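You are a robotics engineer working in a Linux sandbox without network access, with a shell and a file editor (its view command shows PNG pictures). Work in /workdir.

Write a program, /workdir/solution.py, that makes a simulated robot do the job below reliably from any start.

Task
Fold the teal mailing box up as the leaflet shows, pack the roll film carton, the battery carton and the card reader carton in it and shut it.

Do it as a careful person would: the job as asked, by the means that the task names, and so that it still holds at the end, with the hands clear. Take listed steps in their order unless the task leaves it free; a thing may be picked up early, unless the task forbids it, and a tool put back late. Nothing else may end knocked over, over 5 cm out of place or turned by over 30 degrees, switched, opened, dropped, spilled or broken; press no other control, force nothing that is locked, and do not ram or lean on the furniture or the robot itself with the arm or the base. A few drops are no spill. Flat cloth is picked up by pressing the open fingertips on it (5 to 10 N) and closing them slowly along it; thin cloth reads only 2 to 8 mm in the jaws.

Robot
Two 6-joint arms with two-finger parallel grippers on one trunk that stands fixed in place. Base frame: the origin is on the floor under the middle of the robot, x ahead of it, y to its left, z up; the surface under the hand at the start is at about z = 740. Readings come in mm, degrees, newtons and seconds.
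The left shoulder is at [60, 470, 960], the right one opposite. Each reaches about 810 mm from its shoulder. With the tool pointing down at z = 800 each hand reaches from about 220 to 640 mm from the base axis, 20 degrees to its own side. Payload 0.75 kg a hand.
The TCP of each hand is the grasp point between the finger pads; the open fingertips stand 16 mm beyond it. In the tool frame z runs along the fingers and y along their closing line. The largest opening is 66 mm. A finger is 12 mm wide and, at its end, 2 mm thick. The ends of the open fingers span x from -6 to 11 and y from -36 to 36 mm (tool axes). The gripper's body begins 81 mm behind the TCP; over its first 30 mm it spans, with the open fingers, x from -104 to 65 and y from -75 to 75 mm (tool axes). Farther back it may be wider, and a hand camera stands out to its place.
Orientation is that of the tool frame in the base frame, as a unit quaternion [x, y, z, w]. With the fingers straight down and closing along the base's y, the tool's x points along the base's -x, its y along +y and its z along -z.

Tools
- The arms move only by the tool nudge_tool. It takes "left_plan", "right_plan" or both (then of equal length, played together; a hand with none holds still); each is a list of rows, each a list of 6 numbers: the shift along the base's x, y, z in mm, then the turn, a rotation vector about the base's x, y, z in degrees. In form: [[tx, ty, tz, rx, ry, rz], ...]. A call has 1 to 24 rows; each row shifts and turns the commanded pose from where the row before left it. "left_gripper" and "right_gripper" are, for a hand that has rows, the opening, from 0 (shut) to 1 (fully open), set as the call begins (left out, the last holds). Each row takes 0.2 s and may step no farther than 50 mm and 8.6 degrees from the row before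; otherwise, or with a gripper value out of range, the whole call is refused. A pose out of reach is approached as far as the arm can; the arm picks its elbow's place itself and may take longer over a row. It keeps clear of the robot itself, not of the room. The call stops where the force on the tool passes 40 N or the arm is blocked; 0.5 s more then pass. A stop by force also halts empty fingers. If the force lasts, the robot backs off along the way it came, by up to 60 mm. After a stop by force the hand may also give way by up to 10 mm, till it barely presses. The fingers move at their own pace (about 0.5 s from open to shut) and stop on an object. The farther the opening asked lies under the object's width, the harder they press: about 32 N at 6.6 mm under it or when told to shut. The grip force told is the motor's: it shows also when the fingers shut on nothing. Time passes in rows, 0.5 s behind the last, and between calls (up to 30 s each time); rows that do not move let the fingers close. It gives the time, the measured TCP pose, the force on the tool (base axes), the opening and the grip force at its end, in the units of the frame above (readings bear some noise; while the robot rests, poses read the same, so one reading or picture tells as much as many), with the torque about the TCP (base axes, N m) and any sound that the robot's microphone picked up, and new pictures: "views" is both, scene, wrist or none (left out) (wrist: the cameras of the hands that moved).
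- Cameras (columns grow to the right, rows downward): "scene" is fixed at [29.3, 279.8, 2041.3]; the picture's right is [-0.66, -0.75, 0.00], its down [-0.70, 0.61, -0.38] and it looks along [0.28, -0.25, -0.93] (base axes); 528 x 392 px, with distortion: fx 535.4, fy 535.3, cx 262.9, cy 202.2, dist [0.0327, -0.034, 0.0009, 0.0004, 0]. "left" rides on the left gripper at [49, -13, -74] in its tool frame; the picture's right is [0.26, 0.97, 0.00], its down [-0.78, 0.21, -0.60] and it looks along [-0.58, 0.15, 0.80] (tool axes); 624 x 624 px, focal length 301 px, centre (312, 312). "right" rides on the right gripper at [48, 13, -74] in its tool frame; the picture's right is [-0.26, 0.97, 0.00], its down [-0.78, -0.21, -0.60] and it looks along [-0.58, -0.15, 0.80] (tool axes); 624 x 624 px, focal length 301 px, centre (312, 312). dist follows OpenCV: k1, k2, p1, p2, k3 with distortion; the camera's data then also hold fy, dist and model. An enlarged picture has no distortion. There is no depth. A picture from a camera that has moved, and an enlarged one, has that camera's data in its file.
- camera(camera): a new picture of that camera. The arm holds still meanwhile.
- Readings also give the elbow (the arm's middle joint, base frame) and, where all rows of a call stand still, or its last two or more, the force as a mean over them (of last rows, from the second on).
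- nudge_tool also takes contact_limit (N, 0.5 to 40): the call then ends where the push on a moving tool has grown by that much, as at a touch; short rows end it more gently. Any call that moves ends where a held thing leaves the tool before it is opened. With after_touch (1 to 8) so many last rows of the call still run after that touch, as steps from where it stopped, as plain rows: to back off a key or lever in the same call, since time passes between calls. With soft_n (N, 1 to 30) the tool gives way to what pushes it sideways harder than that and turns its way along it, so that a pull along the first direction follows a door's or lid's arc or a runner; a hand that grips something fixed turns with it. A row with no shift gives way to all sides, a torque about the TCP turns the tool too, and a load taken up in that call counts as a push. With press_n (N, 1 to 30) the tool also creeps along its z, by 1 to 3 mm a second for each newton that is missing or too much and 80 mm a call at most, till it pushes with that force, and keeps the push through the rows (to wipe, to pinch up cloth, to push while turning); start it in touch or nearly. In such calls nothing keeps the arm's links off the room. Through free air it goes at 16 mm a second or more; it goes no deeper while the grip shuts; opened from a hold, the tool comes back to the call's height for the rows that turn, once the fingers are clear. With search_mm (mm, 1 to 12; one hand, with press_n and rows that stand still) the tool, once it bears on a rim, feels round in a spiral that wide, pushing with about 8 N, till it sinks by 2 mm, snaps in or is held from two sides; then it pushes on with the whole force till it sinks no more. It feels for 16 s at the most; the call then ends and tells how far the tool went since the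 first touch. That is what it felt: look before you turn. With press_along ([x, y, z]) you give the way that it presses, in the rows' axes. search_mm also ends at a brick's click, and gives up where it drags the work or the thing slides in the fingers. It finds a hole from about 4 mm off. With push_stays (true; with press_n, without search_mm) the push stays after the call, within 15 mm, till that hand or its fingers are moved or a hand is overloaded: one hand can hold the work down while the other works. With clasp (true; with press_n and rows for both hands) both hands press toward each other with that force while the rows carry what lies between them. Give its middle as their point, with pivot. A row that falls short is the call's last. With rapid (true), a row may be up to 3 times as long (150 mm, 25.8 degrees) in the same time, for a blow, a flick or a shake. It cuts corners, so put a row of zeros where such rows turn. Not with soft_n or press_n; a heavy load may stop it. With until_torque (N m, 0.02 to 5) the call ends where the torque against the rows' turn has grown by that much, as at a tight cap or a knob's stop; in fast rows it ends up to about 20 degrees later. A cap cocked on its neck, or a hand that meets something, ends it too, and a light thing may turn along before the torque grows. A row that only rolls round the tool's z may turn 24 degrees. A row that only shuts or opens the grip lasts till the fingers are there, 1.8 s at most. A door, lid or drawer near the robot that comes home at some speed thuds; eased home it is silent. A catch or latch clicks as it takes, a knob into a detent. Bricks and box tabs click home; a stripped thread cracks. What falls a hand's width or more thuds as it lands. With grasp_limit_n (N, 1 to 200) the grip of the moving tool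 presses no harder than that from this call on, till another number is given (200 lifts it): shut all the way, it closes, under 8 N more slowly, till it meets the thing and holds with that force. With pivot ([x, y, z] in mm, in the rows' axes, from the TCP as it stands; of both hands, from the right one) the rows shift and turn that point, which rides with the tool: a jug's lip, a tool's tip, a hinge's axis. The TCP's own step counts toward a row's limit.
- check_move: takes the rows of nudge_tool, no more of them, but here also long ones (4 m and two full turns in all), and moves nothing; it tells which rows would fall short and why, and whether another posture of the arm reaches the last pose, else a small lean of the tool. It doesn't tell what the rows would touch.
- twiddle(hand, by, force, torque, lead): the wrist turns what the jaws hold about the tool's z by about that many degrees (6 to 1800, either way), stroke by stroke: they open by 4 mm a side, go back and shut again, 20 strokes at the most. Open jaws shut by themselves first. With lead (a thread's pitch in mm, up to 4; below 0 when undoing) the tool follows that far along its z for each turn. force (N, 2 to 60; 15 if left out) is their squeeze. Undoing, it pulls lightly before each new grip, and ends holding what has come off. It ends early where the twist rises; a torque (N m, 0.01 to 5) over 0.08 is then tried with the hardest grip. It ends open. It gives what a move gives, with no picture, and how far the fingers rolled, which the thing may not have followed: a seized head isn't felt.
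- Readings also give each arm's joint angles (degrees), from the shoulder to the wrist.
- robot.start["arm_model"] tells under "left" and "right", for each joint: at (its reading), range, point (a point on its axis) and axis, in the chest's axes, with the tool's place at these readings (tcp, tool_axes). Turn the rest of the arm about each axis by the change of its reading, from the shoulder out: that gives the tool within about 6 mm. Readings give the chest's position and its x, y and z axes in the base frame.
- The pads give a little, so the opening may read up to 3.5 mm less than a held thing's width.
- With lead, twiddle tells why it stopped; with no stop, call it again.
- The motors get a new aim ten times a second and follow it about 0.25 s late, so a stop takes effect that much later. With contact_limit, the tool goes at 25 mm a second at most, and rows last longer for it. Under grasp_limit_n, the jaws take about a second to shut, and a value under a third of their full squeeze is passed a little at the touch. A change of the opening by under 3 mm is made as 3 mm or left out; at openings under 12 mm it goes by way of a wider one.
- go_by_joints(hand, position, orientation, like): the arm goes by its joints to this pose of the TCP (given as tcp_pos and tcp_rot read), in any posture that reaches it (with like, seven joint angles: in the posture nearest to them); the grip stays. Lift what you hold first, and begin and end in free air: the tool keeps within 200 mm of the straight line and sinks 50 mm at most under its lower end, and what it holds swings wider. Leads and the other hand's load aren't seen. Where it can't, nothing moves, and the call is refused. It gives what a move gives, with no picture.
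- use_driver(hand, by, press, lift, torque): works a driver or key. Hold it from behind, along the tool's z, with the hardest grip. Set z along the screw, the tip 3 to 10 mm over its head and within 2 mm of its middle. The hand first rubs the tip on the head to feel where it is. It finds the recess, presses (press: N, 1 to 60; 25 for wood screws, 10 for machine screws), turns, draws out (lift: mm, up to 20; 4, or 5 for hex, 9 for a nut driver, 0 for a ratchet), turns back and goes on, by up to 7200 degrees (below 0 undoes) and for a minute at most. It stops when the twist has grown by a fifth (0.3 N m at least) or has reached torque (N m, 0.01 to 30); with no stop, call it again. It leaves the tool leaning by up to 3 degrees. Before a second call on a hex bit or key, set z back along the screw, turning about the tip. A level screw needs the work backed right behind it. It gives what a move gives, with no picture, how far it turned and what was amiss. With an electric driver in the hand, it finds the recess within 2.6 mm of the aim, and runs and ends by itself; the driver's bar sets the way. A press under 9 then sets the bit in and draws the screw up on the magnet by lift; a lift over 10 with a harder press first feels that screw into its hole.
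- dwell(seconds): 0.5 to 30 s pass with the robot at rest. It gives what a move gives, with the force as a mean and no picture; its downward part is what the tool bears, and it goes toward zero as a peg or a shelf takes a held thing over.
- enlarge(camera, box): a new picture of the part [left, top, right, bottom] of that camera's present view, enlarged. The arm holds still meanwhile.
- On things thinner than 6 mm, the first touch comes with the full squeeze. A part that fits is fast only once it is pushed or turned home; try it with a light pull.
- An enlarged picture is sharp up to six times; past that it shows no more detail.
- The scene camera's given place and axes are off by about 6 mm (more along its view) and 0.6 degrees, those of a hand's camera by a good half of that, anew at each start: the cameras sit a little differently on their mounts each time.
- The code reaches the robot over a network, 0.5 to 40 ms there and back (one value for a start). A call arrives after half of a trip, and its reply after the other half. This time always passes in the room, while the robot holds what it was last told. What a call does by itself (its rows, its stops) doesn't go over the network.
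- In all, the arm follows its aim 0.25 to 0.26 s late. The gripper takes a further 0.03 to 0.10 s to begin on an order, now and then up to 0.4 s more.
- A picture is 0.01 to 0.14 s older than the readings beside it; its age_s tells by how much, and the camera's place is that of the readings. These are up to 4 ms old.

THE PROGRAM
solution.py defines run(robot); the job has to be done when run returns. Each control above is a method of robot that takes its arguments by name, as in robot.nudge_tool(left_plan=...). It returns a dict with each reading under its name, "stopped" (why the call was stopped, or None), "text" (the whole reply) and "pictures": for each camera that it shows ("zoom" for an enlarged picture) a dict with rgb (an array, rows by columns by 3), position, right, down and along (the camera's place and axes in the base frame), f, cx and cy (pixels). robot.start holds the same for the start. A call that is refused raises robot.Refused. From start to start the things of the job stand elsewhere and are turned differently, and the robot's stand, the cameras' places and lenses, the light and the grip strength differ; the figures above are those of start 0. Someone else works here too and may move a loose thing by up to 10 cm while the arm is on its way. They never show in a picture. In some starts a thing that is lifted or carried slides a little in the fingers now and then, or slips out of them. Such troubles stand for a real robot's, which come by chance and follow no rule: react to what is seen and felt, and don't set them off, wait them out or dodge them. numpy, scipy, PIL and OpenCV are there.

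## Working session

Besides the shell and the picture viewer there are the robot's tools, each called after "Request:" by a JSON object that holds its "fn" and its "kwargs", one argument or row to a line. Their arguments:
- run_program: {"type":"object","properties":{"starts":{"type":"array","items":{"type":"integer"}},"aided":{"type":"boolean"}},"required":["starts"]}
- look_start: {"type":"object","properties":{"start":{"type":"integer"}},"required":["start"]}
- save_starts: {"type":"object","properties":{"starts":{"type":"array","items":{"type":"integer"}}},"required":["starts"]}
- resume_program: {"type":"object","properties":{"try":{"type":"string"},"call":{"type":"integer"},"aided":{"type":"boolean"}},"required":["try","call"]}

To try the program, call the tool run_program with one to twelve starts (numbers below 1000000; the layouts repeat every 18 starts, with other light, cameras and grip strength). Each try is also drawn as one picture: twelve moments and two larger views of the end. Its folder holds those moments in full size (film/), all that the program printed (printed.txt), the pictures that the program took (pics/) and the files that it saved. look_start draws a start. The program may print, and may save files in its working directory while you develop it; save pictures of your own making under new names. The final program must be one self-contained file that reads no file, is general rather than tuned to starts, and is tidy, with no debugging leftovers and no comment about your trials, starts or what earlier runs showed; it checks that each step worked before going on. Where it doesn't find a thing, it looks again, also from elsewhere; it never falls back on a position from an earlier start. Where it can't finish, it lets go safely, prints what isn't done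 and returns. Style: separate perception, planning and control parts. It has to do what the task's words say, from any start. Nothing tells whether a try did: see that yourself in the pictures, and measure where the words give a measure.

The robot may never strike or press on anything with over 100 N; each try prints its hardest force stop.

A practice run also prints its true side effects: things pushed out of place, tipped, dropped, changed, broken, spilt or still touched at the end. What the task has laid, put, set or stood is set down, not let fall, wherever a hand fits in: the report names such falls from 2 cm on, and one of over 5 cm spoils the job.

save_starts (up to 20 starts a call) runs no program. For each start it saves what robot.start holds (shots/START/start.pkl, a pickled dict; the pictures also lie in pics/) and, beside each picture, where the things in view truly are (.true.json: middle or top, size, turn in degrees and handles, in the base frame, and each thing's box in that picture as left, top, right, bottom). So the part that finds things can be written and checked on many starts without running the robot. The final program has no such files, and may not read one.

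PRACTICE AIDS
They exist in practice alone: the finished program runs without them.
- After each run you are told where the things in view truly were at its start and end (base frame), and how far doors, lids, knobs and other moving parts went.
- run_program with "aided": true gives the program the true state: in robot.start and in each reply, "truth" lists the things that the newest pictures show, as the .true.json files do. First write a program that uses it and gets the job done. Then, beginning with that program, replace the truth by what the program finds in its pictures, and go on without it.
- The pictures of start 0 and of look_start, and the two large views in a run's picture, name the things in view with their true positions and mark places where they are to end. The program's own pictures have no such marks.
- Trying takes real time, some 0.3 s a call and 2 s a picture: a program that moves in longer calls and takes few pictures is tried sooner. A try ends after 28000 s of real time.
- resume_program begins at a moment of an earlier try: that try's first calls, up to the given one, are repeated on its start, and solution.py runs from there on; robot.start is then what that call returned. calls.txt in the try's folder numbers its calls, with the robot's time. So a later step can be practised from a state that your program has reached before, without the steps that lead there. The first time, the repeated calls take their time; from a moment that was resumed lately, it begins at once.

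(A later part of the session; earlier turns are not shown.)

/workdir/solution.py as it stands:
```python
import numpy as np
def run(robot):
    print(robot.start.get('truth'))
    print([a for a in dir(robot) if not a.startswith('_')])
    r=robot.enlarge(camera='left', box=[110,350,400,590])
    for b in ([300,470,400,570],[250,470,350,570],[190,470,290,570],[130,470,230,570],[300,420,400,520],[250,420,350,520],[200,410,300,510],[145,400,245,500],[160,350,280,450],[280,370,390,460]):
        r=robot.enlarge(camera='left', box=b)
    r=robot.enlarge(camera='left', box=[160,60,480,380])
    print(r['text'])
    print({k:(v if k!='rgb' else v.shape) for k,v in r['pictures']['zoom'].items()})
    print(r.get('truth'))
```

```bash
cd /workdir; ls -R runs/002_start0; cat runs/002_start0/calls.txt; cut -c1-600 runs/002_start0/printed.txt
```

```text
runs/002_start0:
calls.txt
film
film.png
pics
printed.txt
solution.py

runs/002_start0/film:
00_0s.png
01_0s.png
02_0s.png
03_0s.png
04_0s.png
05_0s.png
06_1s.png
07_1s.png
08_1s.png
09_1s.png
10_1s.png
11_1s.png

runs/002_start0/pics:
000_left.json
000_left.png
000_right.json
000_right.png
000_scene.json
000_scene.png
001_zoom.json
001_zoom.png
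002_zoom.json
002_zoom.png
003_zoom.json
003_zoom.png
004_zoom.json
004_zoom.png
005_zoom.json
005_zoom.png
006_zoom.json
006_zoom.png
007_zoom.json
007_zoom.png
008_zoom.json
008_zoom.png
009_zoom.json
009_zoom.png
010_zoom.json
010_zoom.png
011_zoom.json
011_zoom.png
012_zoom.json
012_zoom.png
1 0.1 s enlarge
2 0.1 s enlarge
3 0.2 s enlarge
4 0.2 s enlarge
5 0.3 s enlarge
6 0.3 s enlarge
7 0.4 s enlarge
8 0.4 s enlarge
9 0.5 s enlarge
10 0.5 s enlarge
11 0.6 s enlarge
12 0.6 s enlarge
[{'name': 'teal mailing box', 'centre': [409.0, 68.0, 741.0], 'size': [173.0, 143.0, 3.0], 'yaw': -37.0, 'tilt': 0, 'foot_top_z': [740.0, 743.0]}, {'name': 'roll film carton', 'centre': [421.0, -374.0, 762.0], 'size': [75.0, 28.0, 28.0], 'yaw': 12.0, 'tilt': 0, 'foot_top_z': [748.0, 776.0]}, {'name': 'teal mailing box inside', 'top': [410.0, 70.0, 743.0], 'size': [146.0, 106.0], 'yaw': -37.0}, {'name': 'battery carton', 'centre': [411.0, -289.0, 759.0], 'size': [60.0, 42.0, 22.0], 'yaw': 3.0, 'tilt': 0, 'foot_top_z': [748.0, 770.0]}, {'name': 'card reader carton', 'centre': [394.0, -206.0, 758
['Refused', 'start']
1.95 times; it has an f, cx and cy of its own
{'position': array([ 240.7,   17.2, 1146.4]), 'right': array([-0.2535,  0.9673,  0.0098]), 'down': array([0.7807, 0.1986, 0.5926]), 'along': array([ 0.5712,  0.1579, -0.8054]), 'f': 587.6, 'cx': 296.4, 'cy': 491.4, 'age_s': 0.017, 'rgb': (624, 624, 3)}
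[{'name': 'teal mailing box', 'centre': [409.0, 68.0, 741.0], 'size': [173.0, 143.0, 3.0], 'yaw': -37.0, 'tilt': 0, 'foot_top_z': [740.0, 743.0]}, {'name': 'roll film carton', 'centre': [421.0, -374.0, 762.0], 'size': [75.0, 28.0, 28.0], 'yaw': 12.0, 'tilt': 0, 'foot_top_z': [748.0, 776.0]}, {'name': 'teal mailing box inside', 'top': [410.0, 70.0, 743.0], 'size': [146.0, 106.0], 'yaw': -37.0}, {'name': 'battery carton', 'centre': [411.0, -289.0, 759.0], 'size': [60.0, 42.0, 22.0], 'yaw': 3.0, 'tilt': 0, 'foot_top_z': [748.0, 770.0]}, {'name': 'card reader carton', 'centre': [394.0, -206.0, 758
```

```bash
cd /workdir; python3 -c "
import cv2,numpy as np
p='runs/002_start0/pics/'
def L(i):
    m=cv2.imread(p+f'{i:03d}_zoom.png')[::-1,::-1]
    c=np.zeros((624,624,3),np.uint8); c[:m.shape[0],:m.shape[1]]=m; return c
cv2.imwrite('tmp/a.png',np.vstack([np.hstack([L(2),L(3)]),np.hstack([L(4),L(5)])]))
cv2.imwrite('tmp/b.png',np.vstack([np.hstack([L(6),L(7)]),np.hstack([L(8),L(9)])]))
cv2.imwrite('tmp/c.png',np.vstack([np.hstack([L(1),L(12)]),np.hstack([L(10),L(11)])]))
"
```

```text
(no output)
```

View /workdir/tmp/a.png

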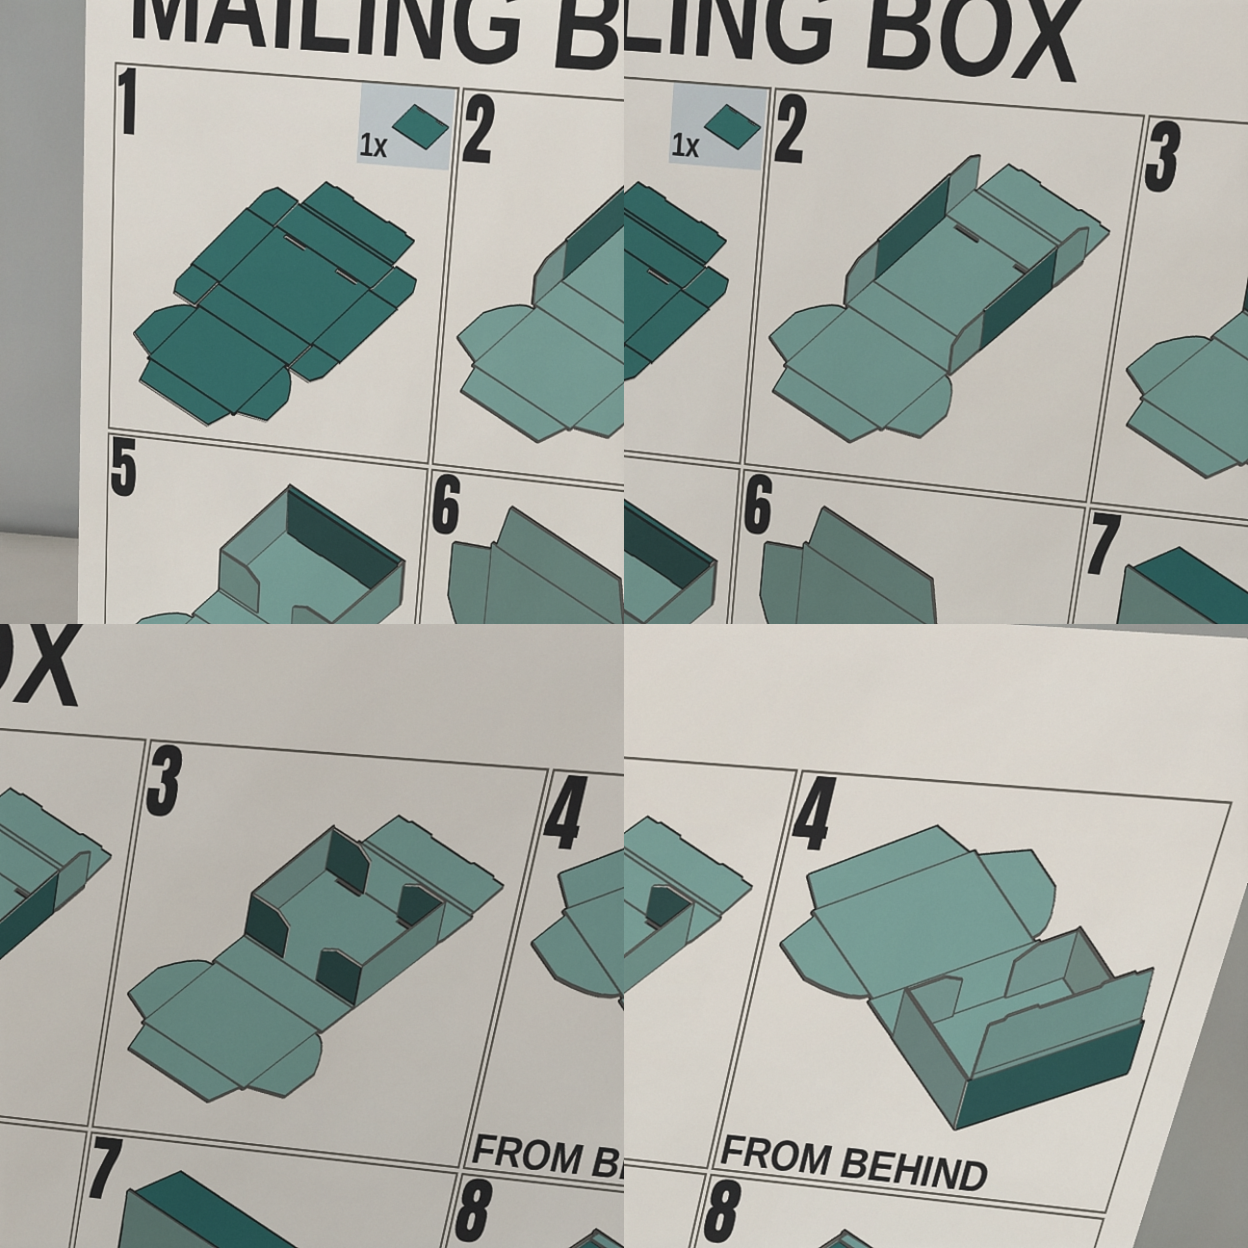

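View /workdir/tmp/b.png

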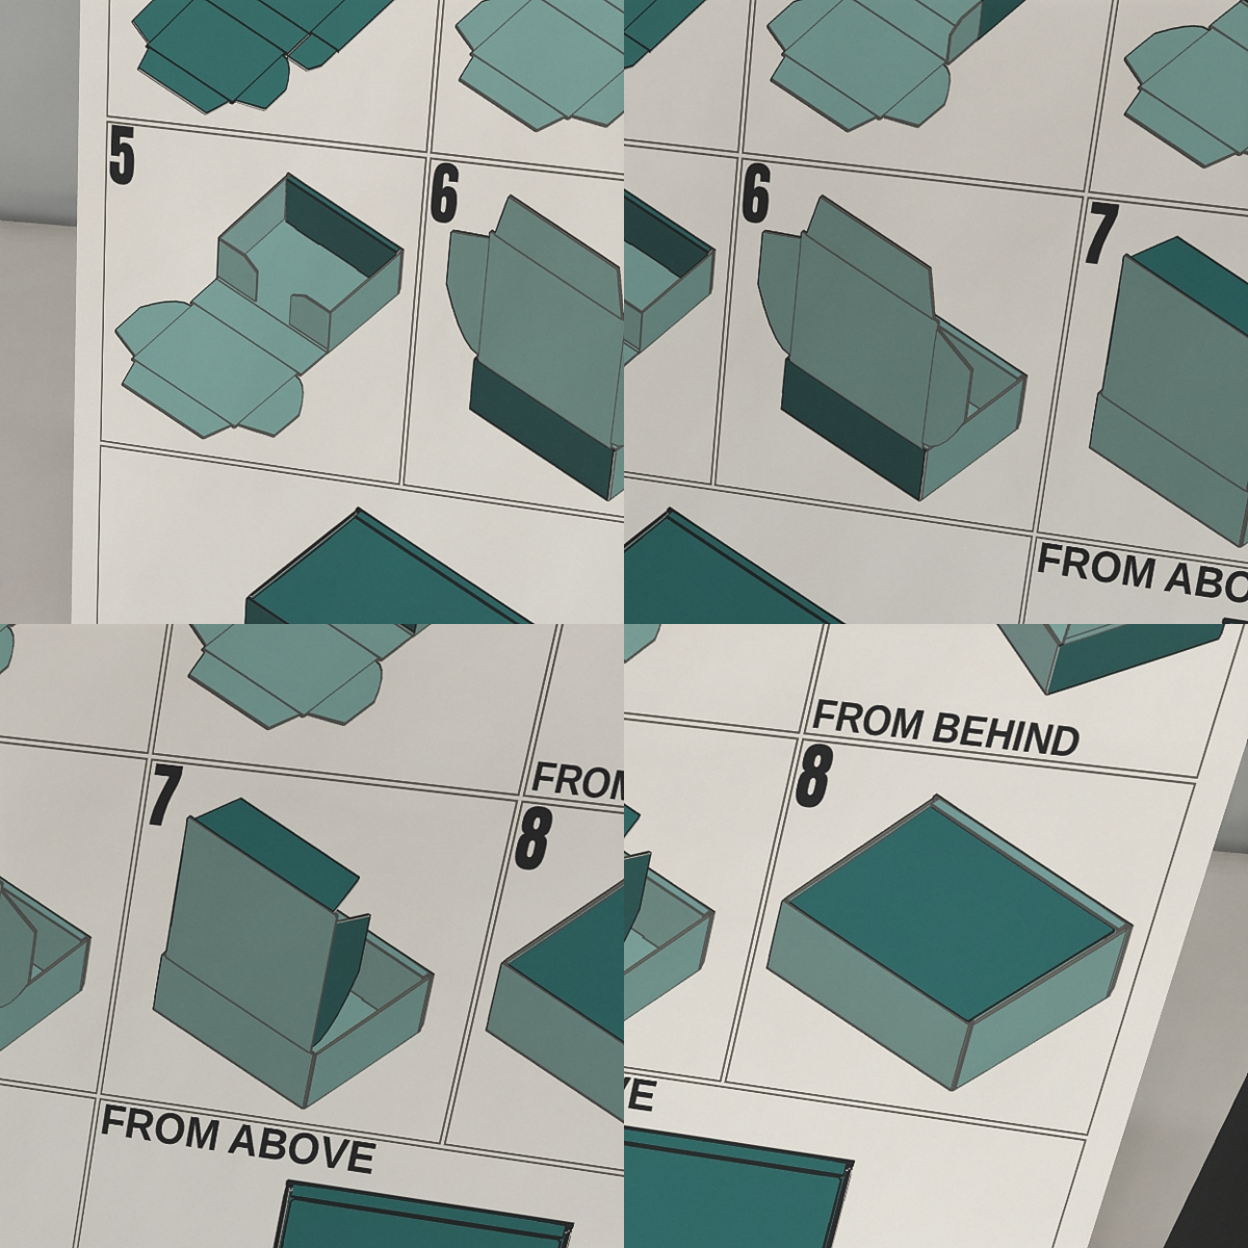

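View /workdir/tmp/c.png

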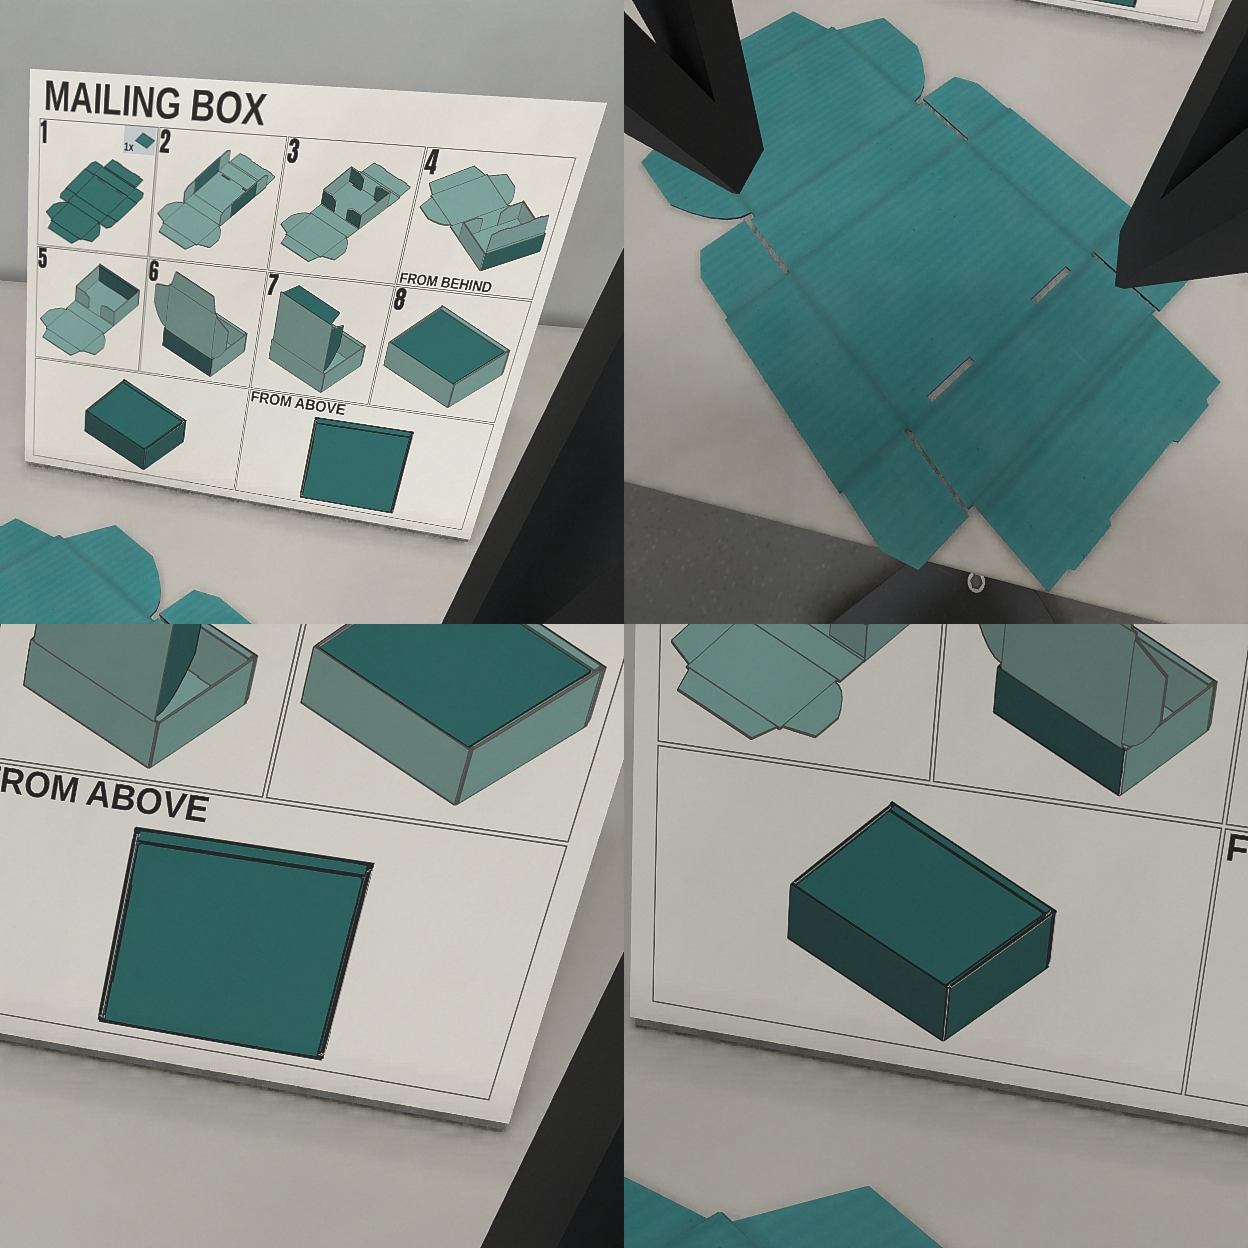

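```bash
cd /workdir; python3 -c "
import json,pickle,numpy as np,collections
A=collections.defaultdict(list)
for i in range(18):
    T={}
    for c in ['scene','left','right']:
        L=json.load(open(f'shots/{i}/pics/000_{c}.true.json'))['things']
        for t in L: T[t['name']]=t
    b=T['teal mailing box']; a=np.radians(b['yaw']); R=np.array([[np.cos(a),-np.sin(a),0],[np.sin(a),np.cos(a),0],[0,0,1]]); c=np.array(b['centre'])
    print(i,len(T),[n[17:] for n in T if 'teal' in n])
    for n,t in T.items():
        if 'pivot' in t:
            A[n].append(np.r_[(np.array(t['centre'])-c)@R,(np.array(t['pivot'])-c)@R,np.array(t['axis'])@R,(np.array(t.get('handles',[c])[0])-c)@R])
np.set_printoptions(precision=1,suppress=True,linewidth=200)
for n,v in A.items(): print(n,len(v),np.mean(v,0),np.std(v,0).max())
"
```

```text
0 16 ['', 'inside', 'left front ear', 'front wall', 'wall top', 'inner wall', 'left side', 'right front ear', 'left back ear']
1 16 ['', 'inside', 'back wall', 'right side', 'right back ear', 'front wall', 'left side', 'left back ear', 'lid', 'right front ear', 'wall top', 'right lid wing', 'left front ear']
2 16 ['', 'inside', 'front wall', 'right front ear', 'wall top', 'left side', 'left front ear', 'inner wall', 'back wall', 'right side']
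3 16 ['', 'inside', 'left back ear', 'back wall', 'left side', 'left lid wing', 'left front ear', 'lid', 'front wall', 'inner wall', 'right back ear', 'right side']
4 16 ['', 'inside', 'left back ear', 'back wall', 'left side', 'left lid wing', 'lid', 'right back ear', 'left front ear', 'lid flap', 'front wall', 'right lid wing', 'right side']
5 16 ['', 'inside', 'front wall', 'wall top', 'left side', 'right side', 'back wall', 'inner wall', 'left front ear', 'right front ear', 'left back ear', 'right back ear']
6 16 ['', 'inside', 'left side', 'front wall', 'left front ear', 'wall top', 'right front ear', 'inner wall', 'back wall']
7 16 ['', 'inside', 'front wall', 'left side', 'wall top', 'left front ear', 'inner wall', 'back wall']
8 16 ['', 'inside', 'left side', 'front wall', 'left front ear', 'wall top', 'inner wall', 'back wall', 'left back ear']
9 16 ['', 'inside', 'front wall', 'wall top', 'left front ear', 'inner wall', 'left side', 'right front ear', 'right side']
10 16 ['', 'inside', 'left side', 'left front ear', 'left back ear', 'front wall', 'back wall', 'wall top', 'inner wall', 'right side']
11 16 ['', 'inside', 'left side', 'inner wall', 'left back ear', 'back wall', 'wall top', 'left front ear', 'front wall', 'right side']
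12 16 ['', 'inside', 'left front ear', 'left side', 'inner wall', 'left back ear', 'front wall', 'wall top', 'back wall']
13 16 ['', 'inside', 'front wall', 'back wall', 'left side', 'right side', 'wall top', 'left front ear', 'left back ear']
14 16 ['', 'inside', 'left front ear', 'inner wall', 'wall top', 'left side', 'left back ear', 'back wall', 'front wall']
15 16 ['', 'inside', 'lid flap', 'lid', 'right side', 'right back ear', 'left lid wing', 'back wall', 'right lid wing', 'right front ear']
16 16 ['', 'inside', 'left side', 'front wall', 'left front ear', 'wall top', 'back wall', 'left back ear', 'inner wall', 'right side', 'right front ear', 'right back ear']
17 16 ['', 'inside', 'inner wall', 'wall top', 'front wall', 'left front ear', 'left side', 'right front ear', 'left back ear']
teal mailing box left front ear 17 [-113.   -97.5    0.  -113.9  -68.2    0.    -1.     0.     0.  -102.6 -120.1    0. ] 0.6714726589316102
teal mailing box front wall 17 [  0.  -98.2   0.    0.1 -71.5   0.   -1.    0.    0.    0.    0.    0. ] 0.5864923208847134
teal mailing box wall top 15 [  -0.1 -128.2    0.    -0.  -124.6    0.    -1.     0.     0.     0.     0.     0. ] 0.538020503493083
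teal mailing box inner wall 14 [  -0.2 -157.6    0.    -0.3 -131.2    0.    -1.     0.     0.    -0.1 -175.6    0. ] 0.5632705295627971
teal mailing box left side 17 [-113.2    0.1    0.   -86.6    0.1    0.     0.     1.     0.     0.     0.     0. ] 0.6146157523236485
teal mailing box right front ear 9 [ 113.   -97.4    0.   113.8  -68.     0.    -1.     0.     0.   108.9 -120.     0. ] 0.8791132082991628
teal mailing box left back ear 13 [-112.9   97.7    0.  -113.8   68.4    0.     1.    -0.     0.  -102.4  120.4    0. ] 0.8962292319494681
teal mailing box back wall 15 [ 0.  98.4  0.   0.  71.7  0.   1.  -0.   0.   0.   0.   0. ] 0.6057913842536665
teal mailing box right side 11 [113.2  -0.    0.   86.5  -0.    0.   -0.   -1.    0.    0.    0.    0. ] 0.5398282385016687
teal mailing box right back ear 6 [113.3  97.6   0.  113.9  68.3   0.    1.   -0.    0.  108.9 120.1   0. ] 0.8774256238729883
teal mailing box lid 4 [  0.1 191.7   0.   -0.1 124.9   0.    1.    0.    0.    0.    0.    0. ] 0.8003790685594733
teal mailing box right lid wing 3 [101.9 194.9   0.   81.8 191.7   0.    0.   -1.    0.  118.8 207.3   0. ] 1.3100015002156917
teal mailing box left lid wing 3 [-102.4  194.1    0.   -82.6  191.2    0.    -0.     1.     0.  -119.5  207.     0. ] 0.651246652548693
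teal mailing box lid flap 2 [ -1.7 280.    0.   -1.6 257.8   0.    1.    0.    0.   -1.6 294.6   0. ] 0.4433783667123429
```

View /workdir/runs/002_start0/film.png

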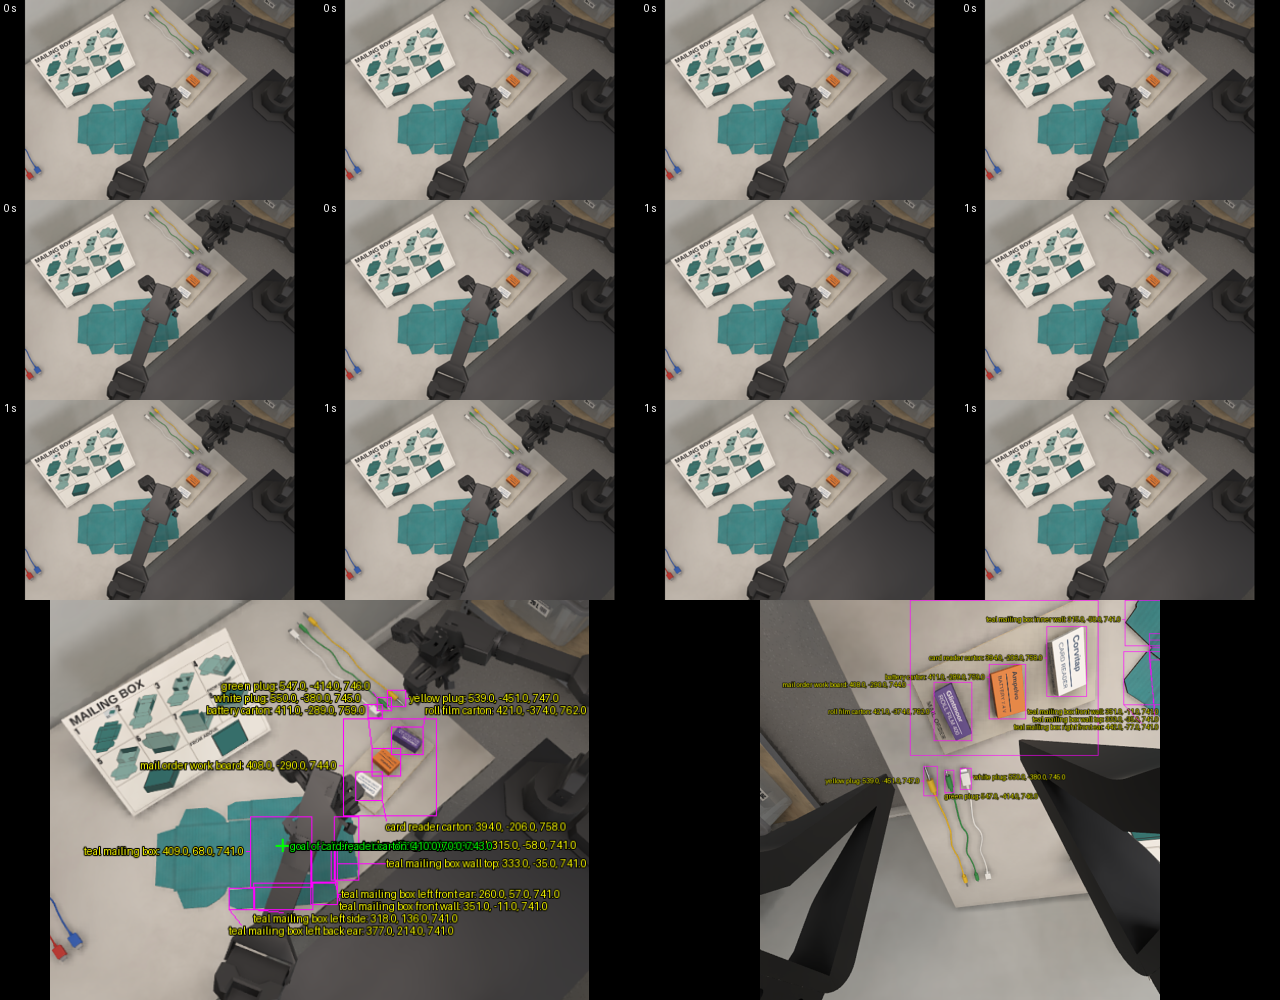

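```bash
cd /workdir; cat > tmp/fk0.py <<'EOF'
import pickle,numpy as np
from scipy.spatial.transform import Rotation as Ro
np.set_printoptions(precision=2,suppress=True,linewidth=200)
def fk(m,q,allp=False):
    R=np.eye(3);t=np.zeros(3);P=[];A=[]
    for i in range(7):
        a=np.array(m['axis'][i]);p=np.array(m['point'][i])
        P.append(R@p+t);A.append(R@a)
        if not a.any(): continue
        Q=Ro.from_rotvec(a/np.linalg.norm(a)*np.radians(q[i]-m['at'][i])).as_matrix()
        t=t+R@(p-Q@p);R=R@Q
    if allp: return np.array(P),np.array(A),R@np.array(m['tcp'])+t,R@np.array(m['tool_axes']).T
    return R@np.array(m['tcp'])+t,R@np.array(m['tool_axes']).T
S=[pickle.load(open(f'shots/{i}/start.pkl','rb')) for i in range(18)]
for h in ['left','right']:
    for k in (0,5):
        for x in fk(S[k]['arm_model'][h],[0]*7,True): print(x)
    for s in S[:6]:
        p,R=fk(S[0]['arm_model'][h],s[h+'_joint angles'])
        Rm=Ro.from_quat(s[h+'_tcp_rot']).as_matrix()
        c=s['pictures'][h]
        print(p+[0,0,960]-s[h+'_tcp_pos'],np.degrees(Ro.from_matrix(R@Rm.T).as_rotvec()),Rm.T@(c['position']-s[h+'_tcp_pos']),Rm.T@c['along']*100,Rm.T@c['right']*100,c['f'],c['cx'],c['cy'],c['rgb'].shape)
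for s in S: 
    c=s['pictures']['scene'];print(c['position'],c['f'],c.get('dist'),c.get('model'),s['pictures']['left']['f'],s['pictures']['left'].get('dist'))
EOF
python3 tmp/fk0.py; python3 -c "import mujoco"; python3 -c "import numpy,scipy,cv2;print(numpy.__version__,scipy.__version__,cv2.__version__)"; python3 -c "import matplotlib"; which gcc g++
```

```text
[[ 60.   470.   -48.  ]
 [ 60.   470.     0.  ]
 [ 60.   470.     0.  ]
 [119.53 470.02 300.02]
 [119.54 469.95 500.02]
 [119.6  469.96 600.03]
 [119.62 469.96 704.74]]
[[ 0.  0. -1.]
 [ 0.  1.  0.]
 [ 0.  0.  0.]
 [ 0.  1.  0.]
 [-0. -0. -1.]
 [ 0.  1.  0.]
 [ 0. -0. -1.]]
[119.49 469.99 799.75]
[[ 1.  0. -0.]
 [-0.  1.  0.]
 [ 0. -0.  1.]]
[[ 60.   470.   -48.1 ]
 [ 60.   470.    -0.  ]
 [ 60.   470.     0.  ]
 [119.56 469.99 299.97]
 [119.56 470.02 500.05]
 [119.59 470.02 600.01]
 [119.63 470.02 704.72]]
[[ 0.  0. -1.]
 [ 0.  1.  0.]
 [ 0.  0.  0.]
 [ 0.  1.  0.]
 [-0. -0. -1.]
 [ 0.  1. -0.]
 [-0. -0. -1.]]
[119.53 470.06 799.73]
[[ 1.  0. -0.]
 [-0.  1.  0.]
 [ 0. -0.  1.]]
[-0.41 -0.06 -0.  ] [0.   0.02 0.03] [ 48.31 -13.27 -72.85] [-57.51  15.22  80.38] [25.54 96.68 -0.04] 301.3 312.0 312.0 (624, 624, 3)
[ 0.42  0.01 -0.33] [0.03 0.02 0.06] [ 48.83 -12.72 -72.42] [-57.54  15.3   80.35] [25.72 96.63  0.02] 301.3 312.0 312.0 (624, 624, 3)
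[-0.21 -0.39  0.67] [-0.13 -0.09  0.05] [ 49.08 -12.83 -72.77] [-57.77  15.26  80.19] [25.58 96.68  0.03] 301.3 312.0 312.0 (624, 624, 3)
[ 0.16  0.11 -0.23] [ 0.03  0.05 -0.06] [ 48.78 -12.28 -72.69] [-57.66  15.47  80.22] [25.55 96.68 -0.26] 301.3 312.0 312.0 (624, 624, 3)
[ 0.18  0.29 -0.3 ] [-0.02  0.12 -0.04] [ 48.14 -12.96 -72.89] [-57.44  15.15  80.44] [25.45 96.71 -0.03] 301.3 312.0 312.0 (624, 624, 3)
[-0.15 -0.13  0.04] [ 0.08 -0.04 -0.06] [ 49.09 -12.87 -73.04] [-57.55  15.34  80.32] [25.55 96.68 -0.16] 301.3 312.0 312.0 (624, 624, 3)
[[  60.   -470.    -48.1 ]
 [  60.   -470.     -0.  ]
 [  60.   -470.     -0.  ]
 [ 119.51 -469.96  299.98]
 [ 119.48 -470.03  500.02]
 [ 119.46 -469.97  600.06]
 [ 119.47 -470.01  704.77]]
[[ 0.  0.  1.]
 [ 0.  1.  0.]
 [ 0.  0.  0.]
 [ 0.  1. -0.]
 [-0.  0.  1.]
 [ 0.  1. -0.]
 [-0.  0.  1.]]
[ 119.44 -469.99  799.77]
[[ 1. -0. -0.]
 [ 0.  1.  0.]
 [ 0. -0.  1.]]
[[  60.   -470.    -48.  ]
 [  60.   -470.      0.  ]
 [  60.   -470.      0.  ]
 [ 119.49 -470.02  300.01]
 [ 119.45 -470.01  500.08]
 [ 119.48 -469.97  600.08]
 [ 119.5  -470.03  704.78]]
[[ 0.  0.  1.]
 [-0.  1.  0.]
 [ 0.  0.  0.]
 [-0.  1. -0.]
 [-0. -0.  1.]
 [-0.  1. -0.]
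 [-0.  0.  1.]]
[ 119.44 -470.05  799.79]
[[ 1. -0. -0.]
 [ 0.  1.  0.]
 [ 0. -0.  1.]]
[-0.21  0.08  0.02] [ 0.09  0.09 -0.07] [ 48.41  13.2  -73.26] [-57.31 -15.32  80.5 ] [-25.7   96.64   0.1 ] 301.3 312.0 312.0 (624, 624, 3)
[ 0.12 -0.02 -0.07] [0.07 0.06 0.02] [ 48.09  12.21 -73.11] [-57.54 -15.16  80.37] [-25.49  96.69   0.  ] 301.3 312.0 312.0 (624, 624, 3)
[ 0.18  0.4  -0.12] [ 0.08 -0.02  0.03] [ 48.33  12.11 -73.22] [-57.7  -15.26  80.23] [-25.69  96.64  -0.1 ] 301.3 312.0 312.0 (624, 624, 3)
[0.15 0.38 0.19] [-0.02 -0.07 -0.07] [ 49.06  12.7  -73.16] [-57.7  -15.17  80.25] [-25.64  96.66  -0.17] 301.3 312.0 312.0 (624, 624, 3)
[ 0.13 -0.11 -0.06] [-0.08  0.05 -0.07] [ 48.41  13.61 -73.42] [-57.45 -15.41  80.38] [-25.73  96.63   0.15] 301.3 312.0 312.0 (624, 624, 3)
[-0.34 -0.12  0.07] [ 0.04  0.   -0.07] [ 48.41  12.66 -73.19] [-57.51 -15.36  80.35] [-25.69  96.64   0.11] 301.3 312.0 312.0 (624, 624, 3)
[  29.3  279.8 2041.3] 535.4 [ 0.03 -0.03  0.    0.    0.  ] radial 301.3 None
[ 288.1  757.5 1474. ] 399.0 [ 0.03 -0.03  0.    0.    0.  ] radial 301.3 None
[  47.5   44.8 1736. ] 519.6 [ 0.03 -0.03  0.    0.    0.  ] radial 301.3 None
[ 205.6    9.6 1734.7] 472.9 [ 0.03 -0.03  0.    0.    0.  ] radial 301.3 None
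[ 283.   -25.7 1720.4] 370.9 [ 0.03 -0.03  0.    0.    0.  ] radial 301.3 None
[ 105.4  139.7 1749.1] 443.4 [ 0.03 -0.03  0.    0.    0.  ] radial 301.3 None
[  21.7  213.8 1723.7] 455.6 [ 0.03 -0.03  0.    0.    0.  ] radial 301.3 None
[  19.9  -78.2 1763.8] 482.3 [ 0.03 -0.03  0.    0.    0.  ] radial 301.3 None
[ 155.    83.  1751.5] 520.2 [ 0.03 -0.03  0.    0.    0.  ] radial 301.3 None
[ -11.4 -104.1 2057.5] 535.4 [ 0.03 -0.03  0.    0.    0.  ] radial 301.3 None
[ -56.1 -571.1 1862.1] 535.4 [ 0.03 -0.03  0.    0.    0.  ] radial 301.3 None
[ 230.2   43.  1729.3] 425.8 [ 0.03 -0.03  0.    0.    0.  ] radial 301.3 None
[ 204.7  289.2 1792.7] 462.2 [ 0.03 -0.03  0.    0.    0.  ] radial 301.3 None
[ 283.8  653.2 1544.6] 374.2 [ 0.03 -0.03  0.    0.    0.  ] radial 301.3 None
[ 194.3  107.8 1760.1] 469.5 [ 0.03 -0.03  0.    0.    0.  ] radial 301.3 None
[ 181.4  267.2 1701.1] 399.9 [ 0.03 -0.03  0.    0.    0.  ] radial 301.3 None
[-102.8  119.4 2018.4] 535.4 [ 0.03 -0.03  0.    0.    0.  ] radial 301.3 None
[ 217.5  -35.9 1811.6] 368.9 [ 0.03 -0.03  0.    0.    0.  ] radial 301.3 None
2.3.5 1.16.1 4.12.0Traceback (most recent call last):
  File "<string>", line 1, in <module>
    import matplotlib
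ModuleNotFoundError: No module named 'matplotlib'
which: no gcc in (/usr/local/sbin:/usr/local/bin:/usr/sbin:/usr/bin:/sbin:/bin)
which: no g++ in (/usr/local/sbin:/usr/local/bin:/usr/sbin:/usr/bin:/sbin:/bin)
```

```bash
mkdir -p /workdir/dev && cd /workdir && cat > dev/lib0.py <<'EOF'
import numpy as np, pickle, time, cv2
from scipy.spatial.transform import Rotation as Ro
np.set_printoptions(precision=1,suppress=True,linewidth=200)
def rv(v): return Ro.from_rotvec(np.radians(v)).as_matrix()
def logR(R): return np.degrees(Ro.from_matrix(R).as_rotvec())
DOWN=np.diag([-1.,1,-1])
def unit(v):
    v=np.asarray(v,float); return v/np.linalg.norm(v)
def frame(z,x=None,y=None):
    z=unit(z)
    if x is not None:
        y=unit(np.cross(z,x)); x=np.cross(y,z)
    else:
        x=unit(np.cross(y,z)); y=np.cross(z,x)
    return np.stack([x,y,z],1)
class Bot:
    def __init__(s,robot):
        s.r=robot; s.last=dict(robot.start); s.log=[]; s.n=0
        s.cmd={h:s.meas(h) for h in('left','right')}
        s.keep('start',{},robot.start)
    def keep(s,name,kw,r):
        s.log.append((name,kw,{k:(v if k!='pictures' else {c:{a:b for a,b in p.items() if a!='rgb'} for c,p in v.items()}) for k,v in r.items()},{h:(c[0].copy(),c[1].copy()) for h,c in s.cmd.items()}))
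        pickle.dump(s.log,open('log.pkl','wb'))
    def call(s,name,**kw):
        r=getattr(s.r,name)(**kw); s.n+=1
        s.last.update(r); s.keep(name,kw,r); return r
    def meas(s,h):
        return np.array(s.last[h+'_tcp_pos']),Ro.from_quat(s.last[h+'_tcp_rot']).as_matrix()
    def rows(s,h,way,step=40,turn=8):
        p,R=s.cmd[h]; out=[]
        for p1,R1 in way:
            p1=np.asarray(p1,float); R1=R if R1 is None else R1
            w=logR(R1@R.T); n=max(1,int(np.ceil(max(np.linalg.norm(p1-p)/step,np.linalg.norm(w)/turn))))
            out+=[np.r_[(p1-p)/n,w/n]]*n; p,R=p1,R1
        return out
    def go(s,left=None,right=None,step=40,turn=8,pad=0,grip={},views=None,**kw):
        P={h:s.rows(h,w if isinstance(w,list) else [w],step,turn) for h,w in(('left',left),('right',right)) if w is not None}
        n=max(len(v) for v in P.values())+pad
        for h in P: P[h]+= [np.zeros(6)]*(n-len(P[h]))
        for i in range(0,n,24):
            a=dict(kw)
            for h in P:
                a[h+'_plan']=[[float(x) for x in r] for r in P[h][i:i+24]]
                if h in grip: a[h+'_gripper']=grip[h]
                p,R=s.cmd[h]
                for r in P[h][i:i+24]: p=p+r[:3]; R=rv(r[3:])@R
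                s.cmd[h]=(p,R)
            if views and i+24>=n: a['views']=views
            r=s.call('nudge_tool',**a)
            if r['stopped']:
                print('STOP',r['stopped']); break
        for h in P: s.show(h)
        return r
    def show(s,h):
        p,R=s.meas(h); c,C=s.cmd[h]
        print(s.n,h,'t',s.last['t'],'p',p,'err',p-c,logR(R@C.T),'F',np.array(s.last[h+'_force']),'q',np.array(s.last[h+'_joint angles'])[[0,1,3,4,5,6]],'o',s.last[h+'_opening'])
    def zoom_at(s,P,half,cam='scene'):
        c=s.r.start['pictures'][cam]; d=np.array(P)-c['position']
        u=c['cx']+c['f']*(d@c['right'])/(d@c['along']); v=c['cy']+c['f']*(d@c['down'])/(d@c['along'])
        k=half*c['f']/(d@c['along']); H,W=c['rgb'].shape[:2]
        return s.call('enlarge',camera=cam,box=[int(max(0,u-k*1.33)),int(max(0,v-k)),int(min(W,u+k*1.33)),int(min(H,v+k))])
    def truth(s):
        return {t['name'].replace('teal mailing box','').strip():t for t in s.last['truth']}
EOF
cat > dev/e1.py <<'EOF'
def run(robot):
    b=Bot(robot); T=b.truth(); c=np.array(T['']['centre']); a=T['']['yaw']; B=rv([0,0,a])
    r=b.go(left=([250,480,1050],DOWN),right=([300,-450,1050],DOWN),views='scene')
    print(r['text'])
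    for i in range(3): b.go(left=(b.cmd['left'][0],None),pad=2)
    b.zoom_at(c+B@[0,60,0],230)
    print([t for t in b.truth()])
    for X in(-70,70):
        for Y in(-120,60,220): b.zoom_at(c+B@[X,Y,0],90)
    print([t for t in b.truth()])
    # camera straight down
    for yaw in (-50,):
      for tilt,P in ((35,[0,30,230]),(35,[0,-60,100]),(35,[0,60,100]),(35,[0,190,100]),(0,[0,0,200]),(0,[0,0,100]),(0,[0,0,30])):
        R=rv([0,0,yaw])@rv([0,tilt,0])@DOWN
        b.go(left=(c+B@P,R),pad=3,views='wrist')
    print([t for t in b.truth()])
    b.go(left=(c+[0,0,30],DOWN),pad=3,views='wrist')
    b.go(left=(c+[0,0,30],DOWN),pad=3,grip={'left':0},views='wrist')
    R=rv([0,0,90])@rv([0,-45,0])@DOWN
    b.go(right=(c+[0,-220,150],R),pad=3,views='wrist')
    R=rv([0,0,90])@rv([0,-90,0])@rv([0,0,180])@DOWN
    print(b.call('check_move',right_plan=[[0,0,0,0,0,0],[0,300,0,0,0,0]])['text'])
    r=b.go(left=(c+[0,0,-25],DOWN),step=5,contact_limit=5,views='both'); print(r['text'])
    r=b.go(left=(b.cmd['left'][0],None),pad=3); print(r['text'])
    r=b.go(left=(b.cmd['left'][0]+[0,0,40],None),pad=3)
EOF
cat > mk.sh <<'EOF'
#!/bin/bash
cd /workdir/dev; cat "$@" > ../solution.py
EOF
chmod +x mk.sh; ./mk.sh lib0.py e1.py
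```

```text
(no output)
```

Request:
{"fn": "run_program", "kwargs": {
  "starts": [5],
  "aided": true
}}

```text
start 5: the program ran to its end; ended at 34 s after 25 calls; force stops 0; side effects: none; picture: runs/003_start5/film.png
truly, at the start (base frame, mm): teal mailing box middle [352.0, 77.0, 741.0], turned -2.0 degrees; roll film carton middle [536.0, -252.0, 762.0], turned 82.0 degrees; teal mailing box inside top [352.0, 79.0, 743.0], turned -2.0 degrees; battery carton middle [453.0, -230.0, 759.0], turned 73.0 degrees; card reader carton middle [369.0, -217.0, 758.0], turned 81.0 degrees; teal mailing box front wall middle [348.0, -21.0, 741.0], turned to -0.0 degrees (shut 90.0, open 0.0); teal mailing box wall top middle [347.0, -51.0, 741.0], turned to -0.0 degrees (shut 90.0, open 0.0); teal mailing box left side middle [239.0, 82.0, 741.0], turned to -0.0 degrees (shut 90.0, open 0.0); teal mailing box right side middle [465.0, 73.0, 741.0], turned to -0.0 degrees (shut 90.0, open 0.0); teal mailing box back wall middle [356.0, 176.0, 741.0], turned to -0.0 degrees (shut 90.0, open 0.0); teal mailing box inner wall middle [345.0, -80.0, 741.0], turned to -0.0 degrees (shut 90.0, open 0.0); teal mailing box left front ear middle [235.0, -15.0, 741.0], turned to -0.0 degrees (shut 90.0, open 0.0); teal mailing box right front ear middle [461.0, -25.0, 741.0], turned to -0.0 degrees (shut 90.0, open 0.0); teal mailing box left back ear middle [243.0, 180.0, 741.0], turned to 0.0 degrees (shut 90.0, open 0.0); teal mailing box right back ear middle [469.0, 170.0, 741.0], turned to 0.0 degrees (shut 90.0, open 0.0); mail order leaflet middle [633.0, 101.0, 873.0], turned -103.0 degrees
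truly, at the end (base frame, mm): teal mailing box middle [352.0, 77.0, 741.0], turned -2.0 degrees; roll film carton middle [536.0, -252.0, 762.0], turned 82.0 degrees; teal mailing box inside top [352.0, 79.0, 743.0], turned -2.0 degrees; battery carton middle [453.0, -230.0, 759.0], turned 73.0 degrees; card reader carton middle [369.0, -217.0, 758.0], turned 81.0 degrees; teal mailing box back wall middle [356.0, 176.0, 741.0], turned to -0.0 degrees (shut 90.0, open 0.0); teal mailing box left back ear middle [243.0, 180.0, 741.0], turned to 0.0 degrees (shut 90.0, open 0.0); teal mailing box left side middle [239.0, 82.0, 741.0], turned to -0.0 degrees (shut 90.0, open 0.0); teal mailing box lid middle [360.0, 269.0, 741.0], turned to 0.0 degrees (shut 90.0, open 0.0); teal mailing box right back ear middle [469.0, 170.0, 741.0], turned to 0.0 degrees (shut 90.0, open 0.0); teal mailing box right side middle [465.0, 73.0, 741.0], turned to -0.0 degrees (shut 90.0, open 0.0); teal mailing box left lid wing middle [258.0, 276.0, 741.0], turned to 0.0 degrees (shut 90.0, open 0.0); teal mailing box front wall middle [348.0, -21.0, 741.0], turned to -0.0 degrees (shut 90.0, open 0.0); teal mailing box inner wall middle [345.0, -80.0, 741.0], turned to -0.0 degrees (shut 90.0, open 0.0); teal mailing box wall top middle [347.0, -51.0, 741.0], turned to -0.0 degrees (shut 90.0, open 0.0); teal mailing box right lid wing middle [462.0, 267.0, 741.0], turned to 0.0 degrees (shut 90.0, open 0.0)
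truly, parts that move: teal mailing box front wall turns from 90 (shut) to 0 (open) degrees: -0 at the start, -0 to -0 on the way, -0 at the end; teal mailing box wall top turns from 90 (shut) to 0 (open) degrees: -0 at the start, -0 to -0 on the way, -0 at the end; teal mailing box left side turns from 90 (shut) to 0 (open) degrees: -0 at the start, -0 to -0 on the way, -0 at the end; teal mailing box right side turns from 90 (shut) to 0 (open) degrees: -0 at the start, -0 to -0 on the way, -0 at the end; teal mailing box back wall turns from 90 (shut) to 0 (open) degrees: -0 at the start, -0 to -0 on the way, -0 at the end; teal mailing box inner wall turns from 90 (shut) to 0 (open) degrees: -0 at the start, -0 to -0 on the way, -0 at the end; teal mailing box left front ear turns from 90 (shut) to 0 (open) degrees: -0 at the start, -0 to -0 on the way, -0 at the end; teal mailing box right front ear turns from 90 (shut) to 0 (open) degrees: -0 at the start, -0 to -0 on the way, -0 at the end
[343.4 135.4 822.5] err [-8.6 58.4 51.5] [-1.3 -3.   3.1] F [ 2.1 -0.9  2.2] q [ 50.4  26.7 100.   -1.8  50.5  54.5] o 0.0
21 right t 28.0 p [ 349. -147.  892.] err [-3. -4.  1.] [0.1 0.9 0. ] F [-7.1 -3.7  1.6] q [  31.9   12.9  120.5   66.6   41.4 -108.4] o 66.0
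right hand would fall short: row 2 (row 2: the arm would meet the other arm; short by 47.0 mm and 0.0 degrees; no clear posture reaches the last pose from here; it does with the tool turned by [30.0, 0.0, 0.0] degrees about the base axes)
23 left t 30.9 p [344.1 133.4 771.1] err [-7.9 56.4 55.1] [-1.7 -3.1  3.1] F [ 0.5 -1.2  2.6] q [ 50.4  33.  101.   -1.9  42.7  54.8] o 0.0
t: 30.9
left_tcp_pos: [344.1, 133.4, 771.1]
left_tcp_rot: [-0.027, 0.999, -0.015, 0.027]
left_force: [0.5, -1.2, 2.6]
left_torque: [0.21, 0.21, 0.01]
left_opening: 0.0
left_gripper_force: 16.2
left_joint angles: [50.4, 33.0, 0.0, 101.0, -1.9, 42.7, 54.8]
left_elbow: [196.2, 305.0, 1179.0]
right_tcp_pos: [349.4, -146.5, 892.4]
right_tcp_rot: [-0.651, 0.655, 0.277, 0.267]
right_force: [-5.8, -3.4, 0.9]
right_torque: [-0.13, -0.2, -0.13]
right_opening: 66.0
right_gripper_force: 0.1
right_joint angles: [32.0, 13.0, 0.0, 120.3, 66.7, 41.4, -108.4]
right_elbow: [166.0, -404.1, 1239.1]
left joints allow a turn about the tool's z of: [230.0, -120.0]
chest position: [0.0, -0.0, 960.0]
chest axes: [[1.0, 0.0, 0.0], [0.0, 1.0, 0.0], [0.0, 0.0, 1.0]]
24 left t 32.2 p [344.  133.5 770.4] err [-8.  56.5 54.4] [-1.8 -3.1  3.1] F [ 1.8 -1.9  3.1] q [ 50.4  33.1 101.1  -1.9  42.5  54.8] o 0.0
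t: 32.2
left_tcp_pos: [344.0, 133.5, 770.4]
left_tcp_rot: [-0.027, 0.999, -0.016, 0.027]
left_force: [1.8, -1.9, 3.1]
left_mean force: [1.77, -1.38, 3.8]
left_torque: [0.21, 0.25, 0.01]
left_opening: 0.0
left_gripper_force: 16.3
left_joint angles: [50.4, 33.1, 0.0, 101.1, -1.9, 42.5, 54.8]
left_elbow: [196.2, 305.0, 1179.0]
right_tcp_pos: [349.4, -146.2, 892.4]
right_tcp_rot: [-0.651, 0.654, 0.277, 0.266]
right_force: [-5.1, -2.5, 1.3]
right_mean force: [-5.24, -3.28, 1.57]
right_torque: [-0.09, -0.18, -0.1]
right_opening: 66.0
right_gripper_force: 0.1
right_joint angles: [32.0, 13.0, 0.0, 120.3, 66.7, 41.5, -108.4]
right_elbow: [166.0, -404.1, 1239.1]
left joints allow a turn about the tool's z of: [230.0, -120.0]
chest position: [0.0, -0.0, 960.0]
chest axes: [[1.0, 0.0, 0.0], [0.0, 1.0, 0.0], [0.0, 0.0, 1.0]]
25 left t 33.6 p [339.2 140.2 793.8] err [-12.8  63.2  37.8] [ 0.  -1.8  3.2] F [-0.3  0.8 -6.1] q [ 50.4  30.  100.9  -1.9  48.   54.8] o 0.0
```

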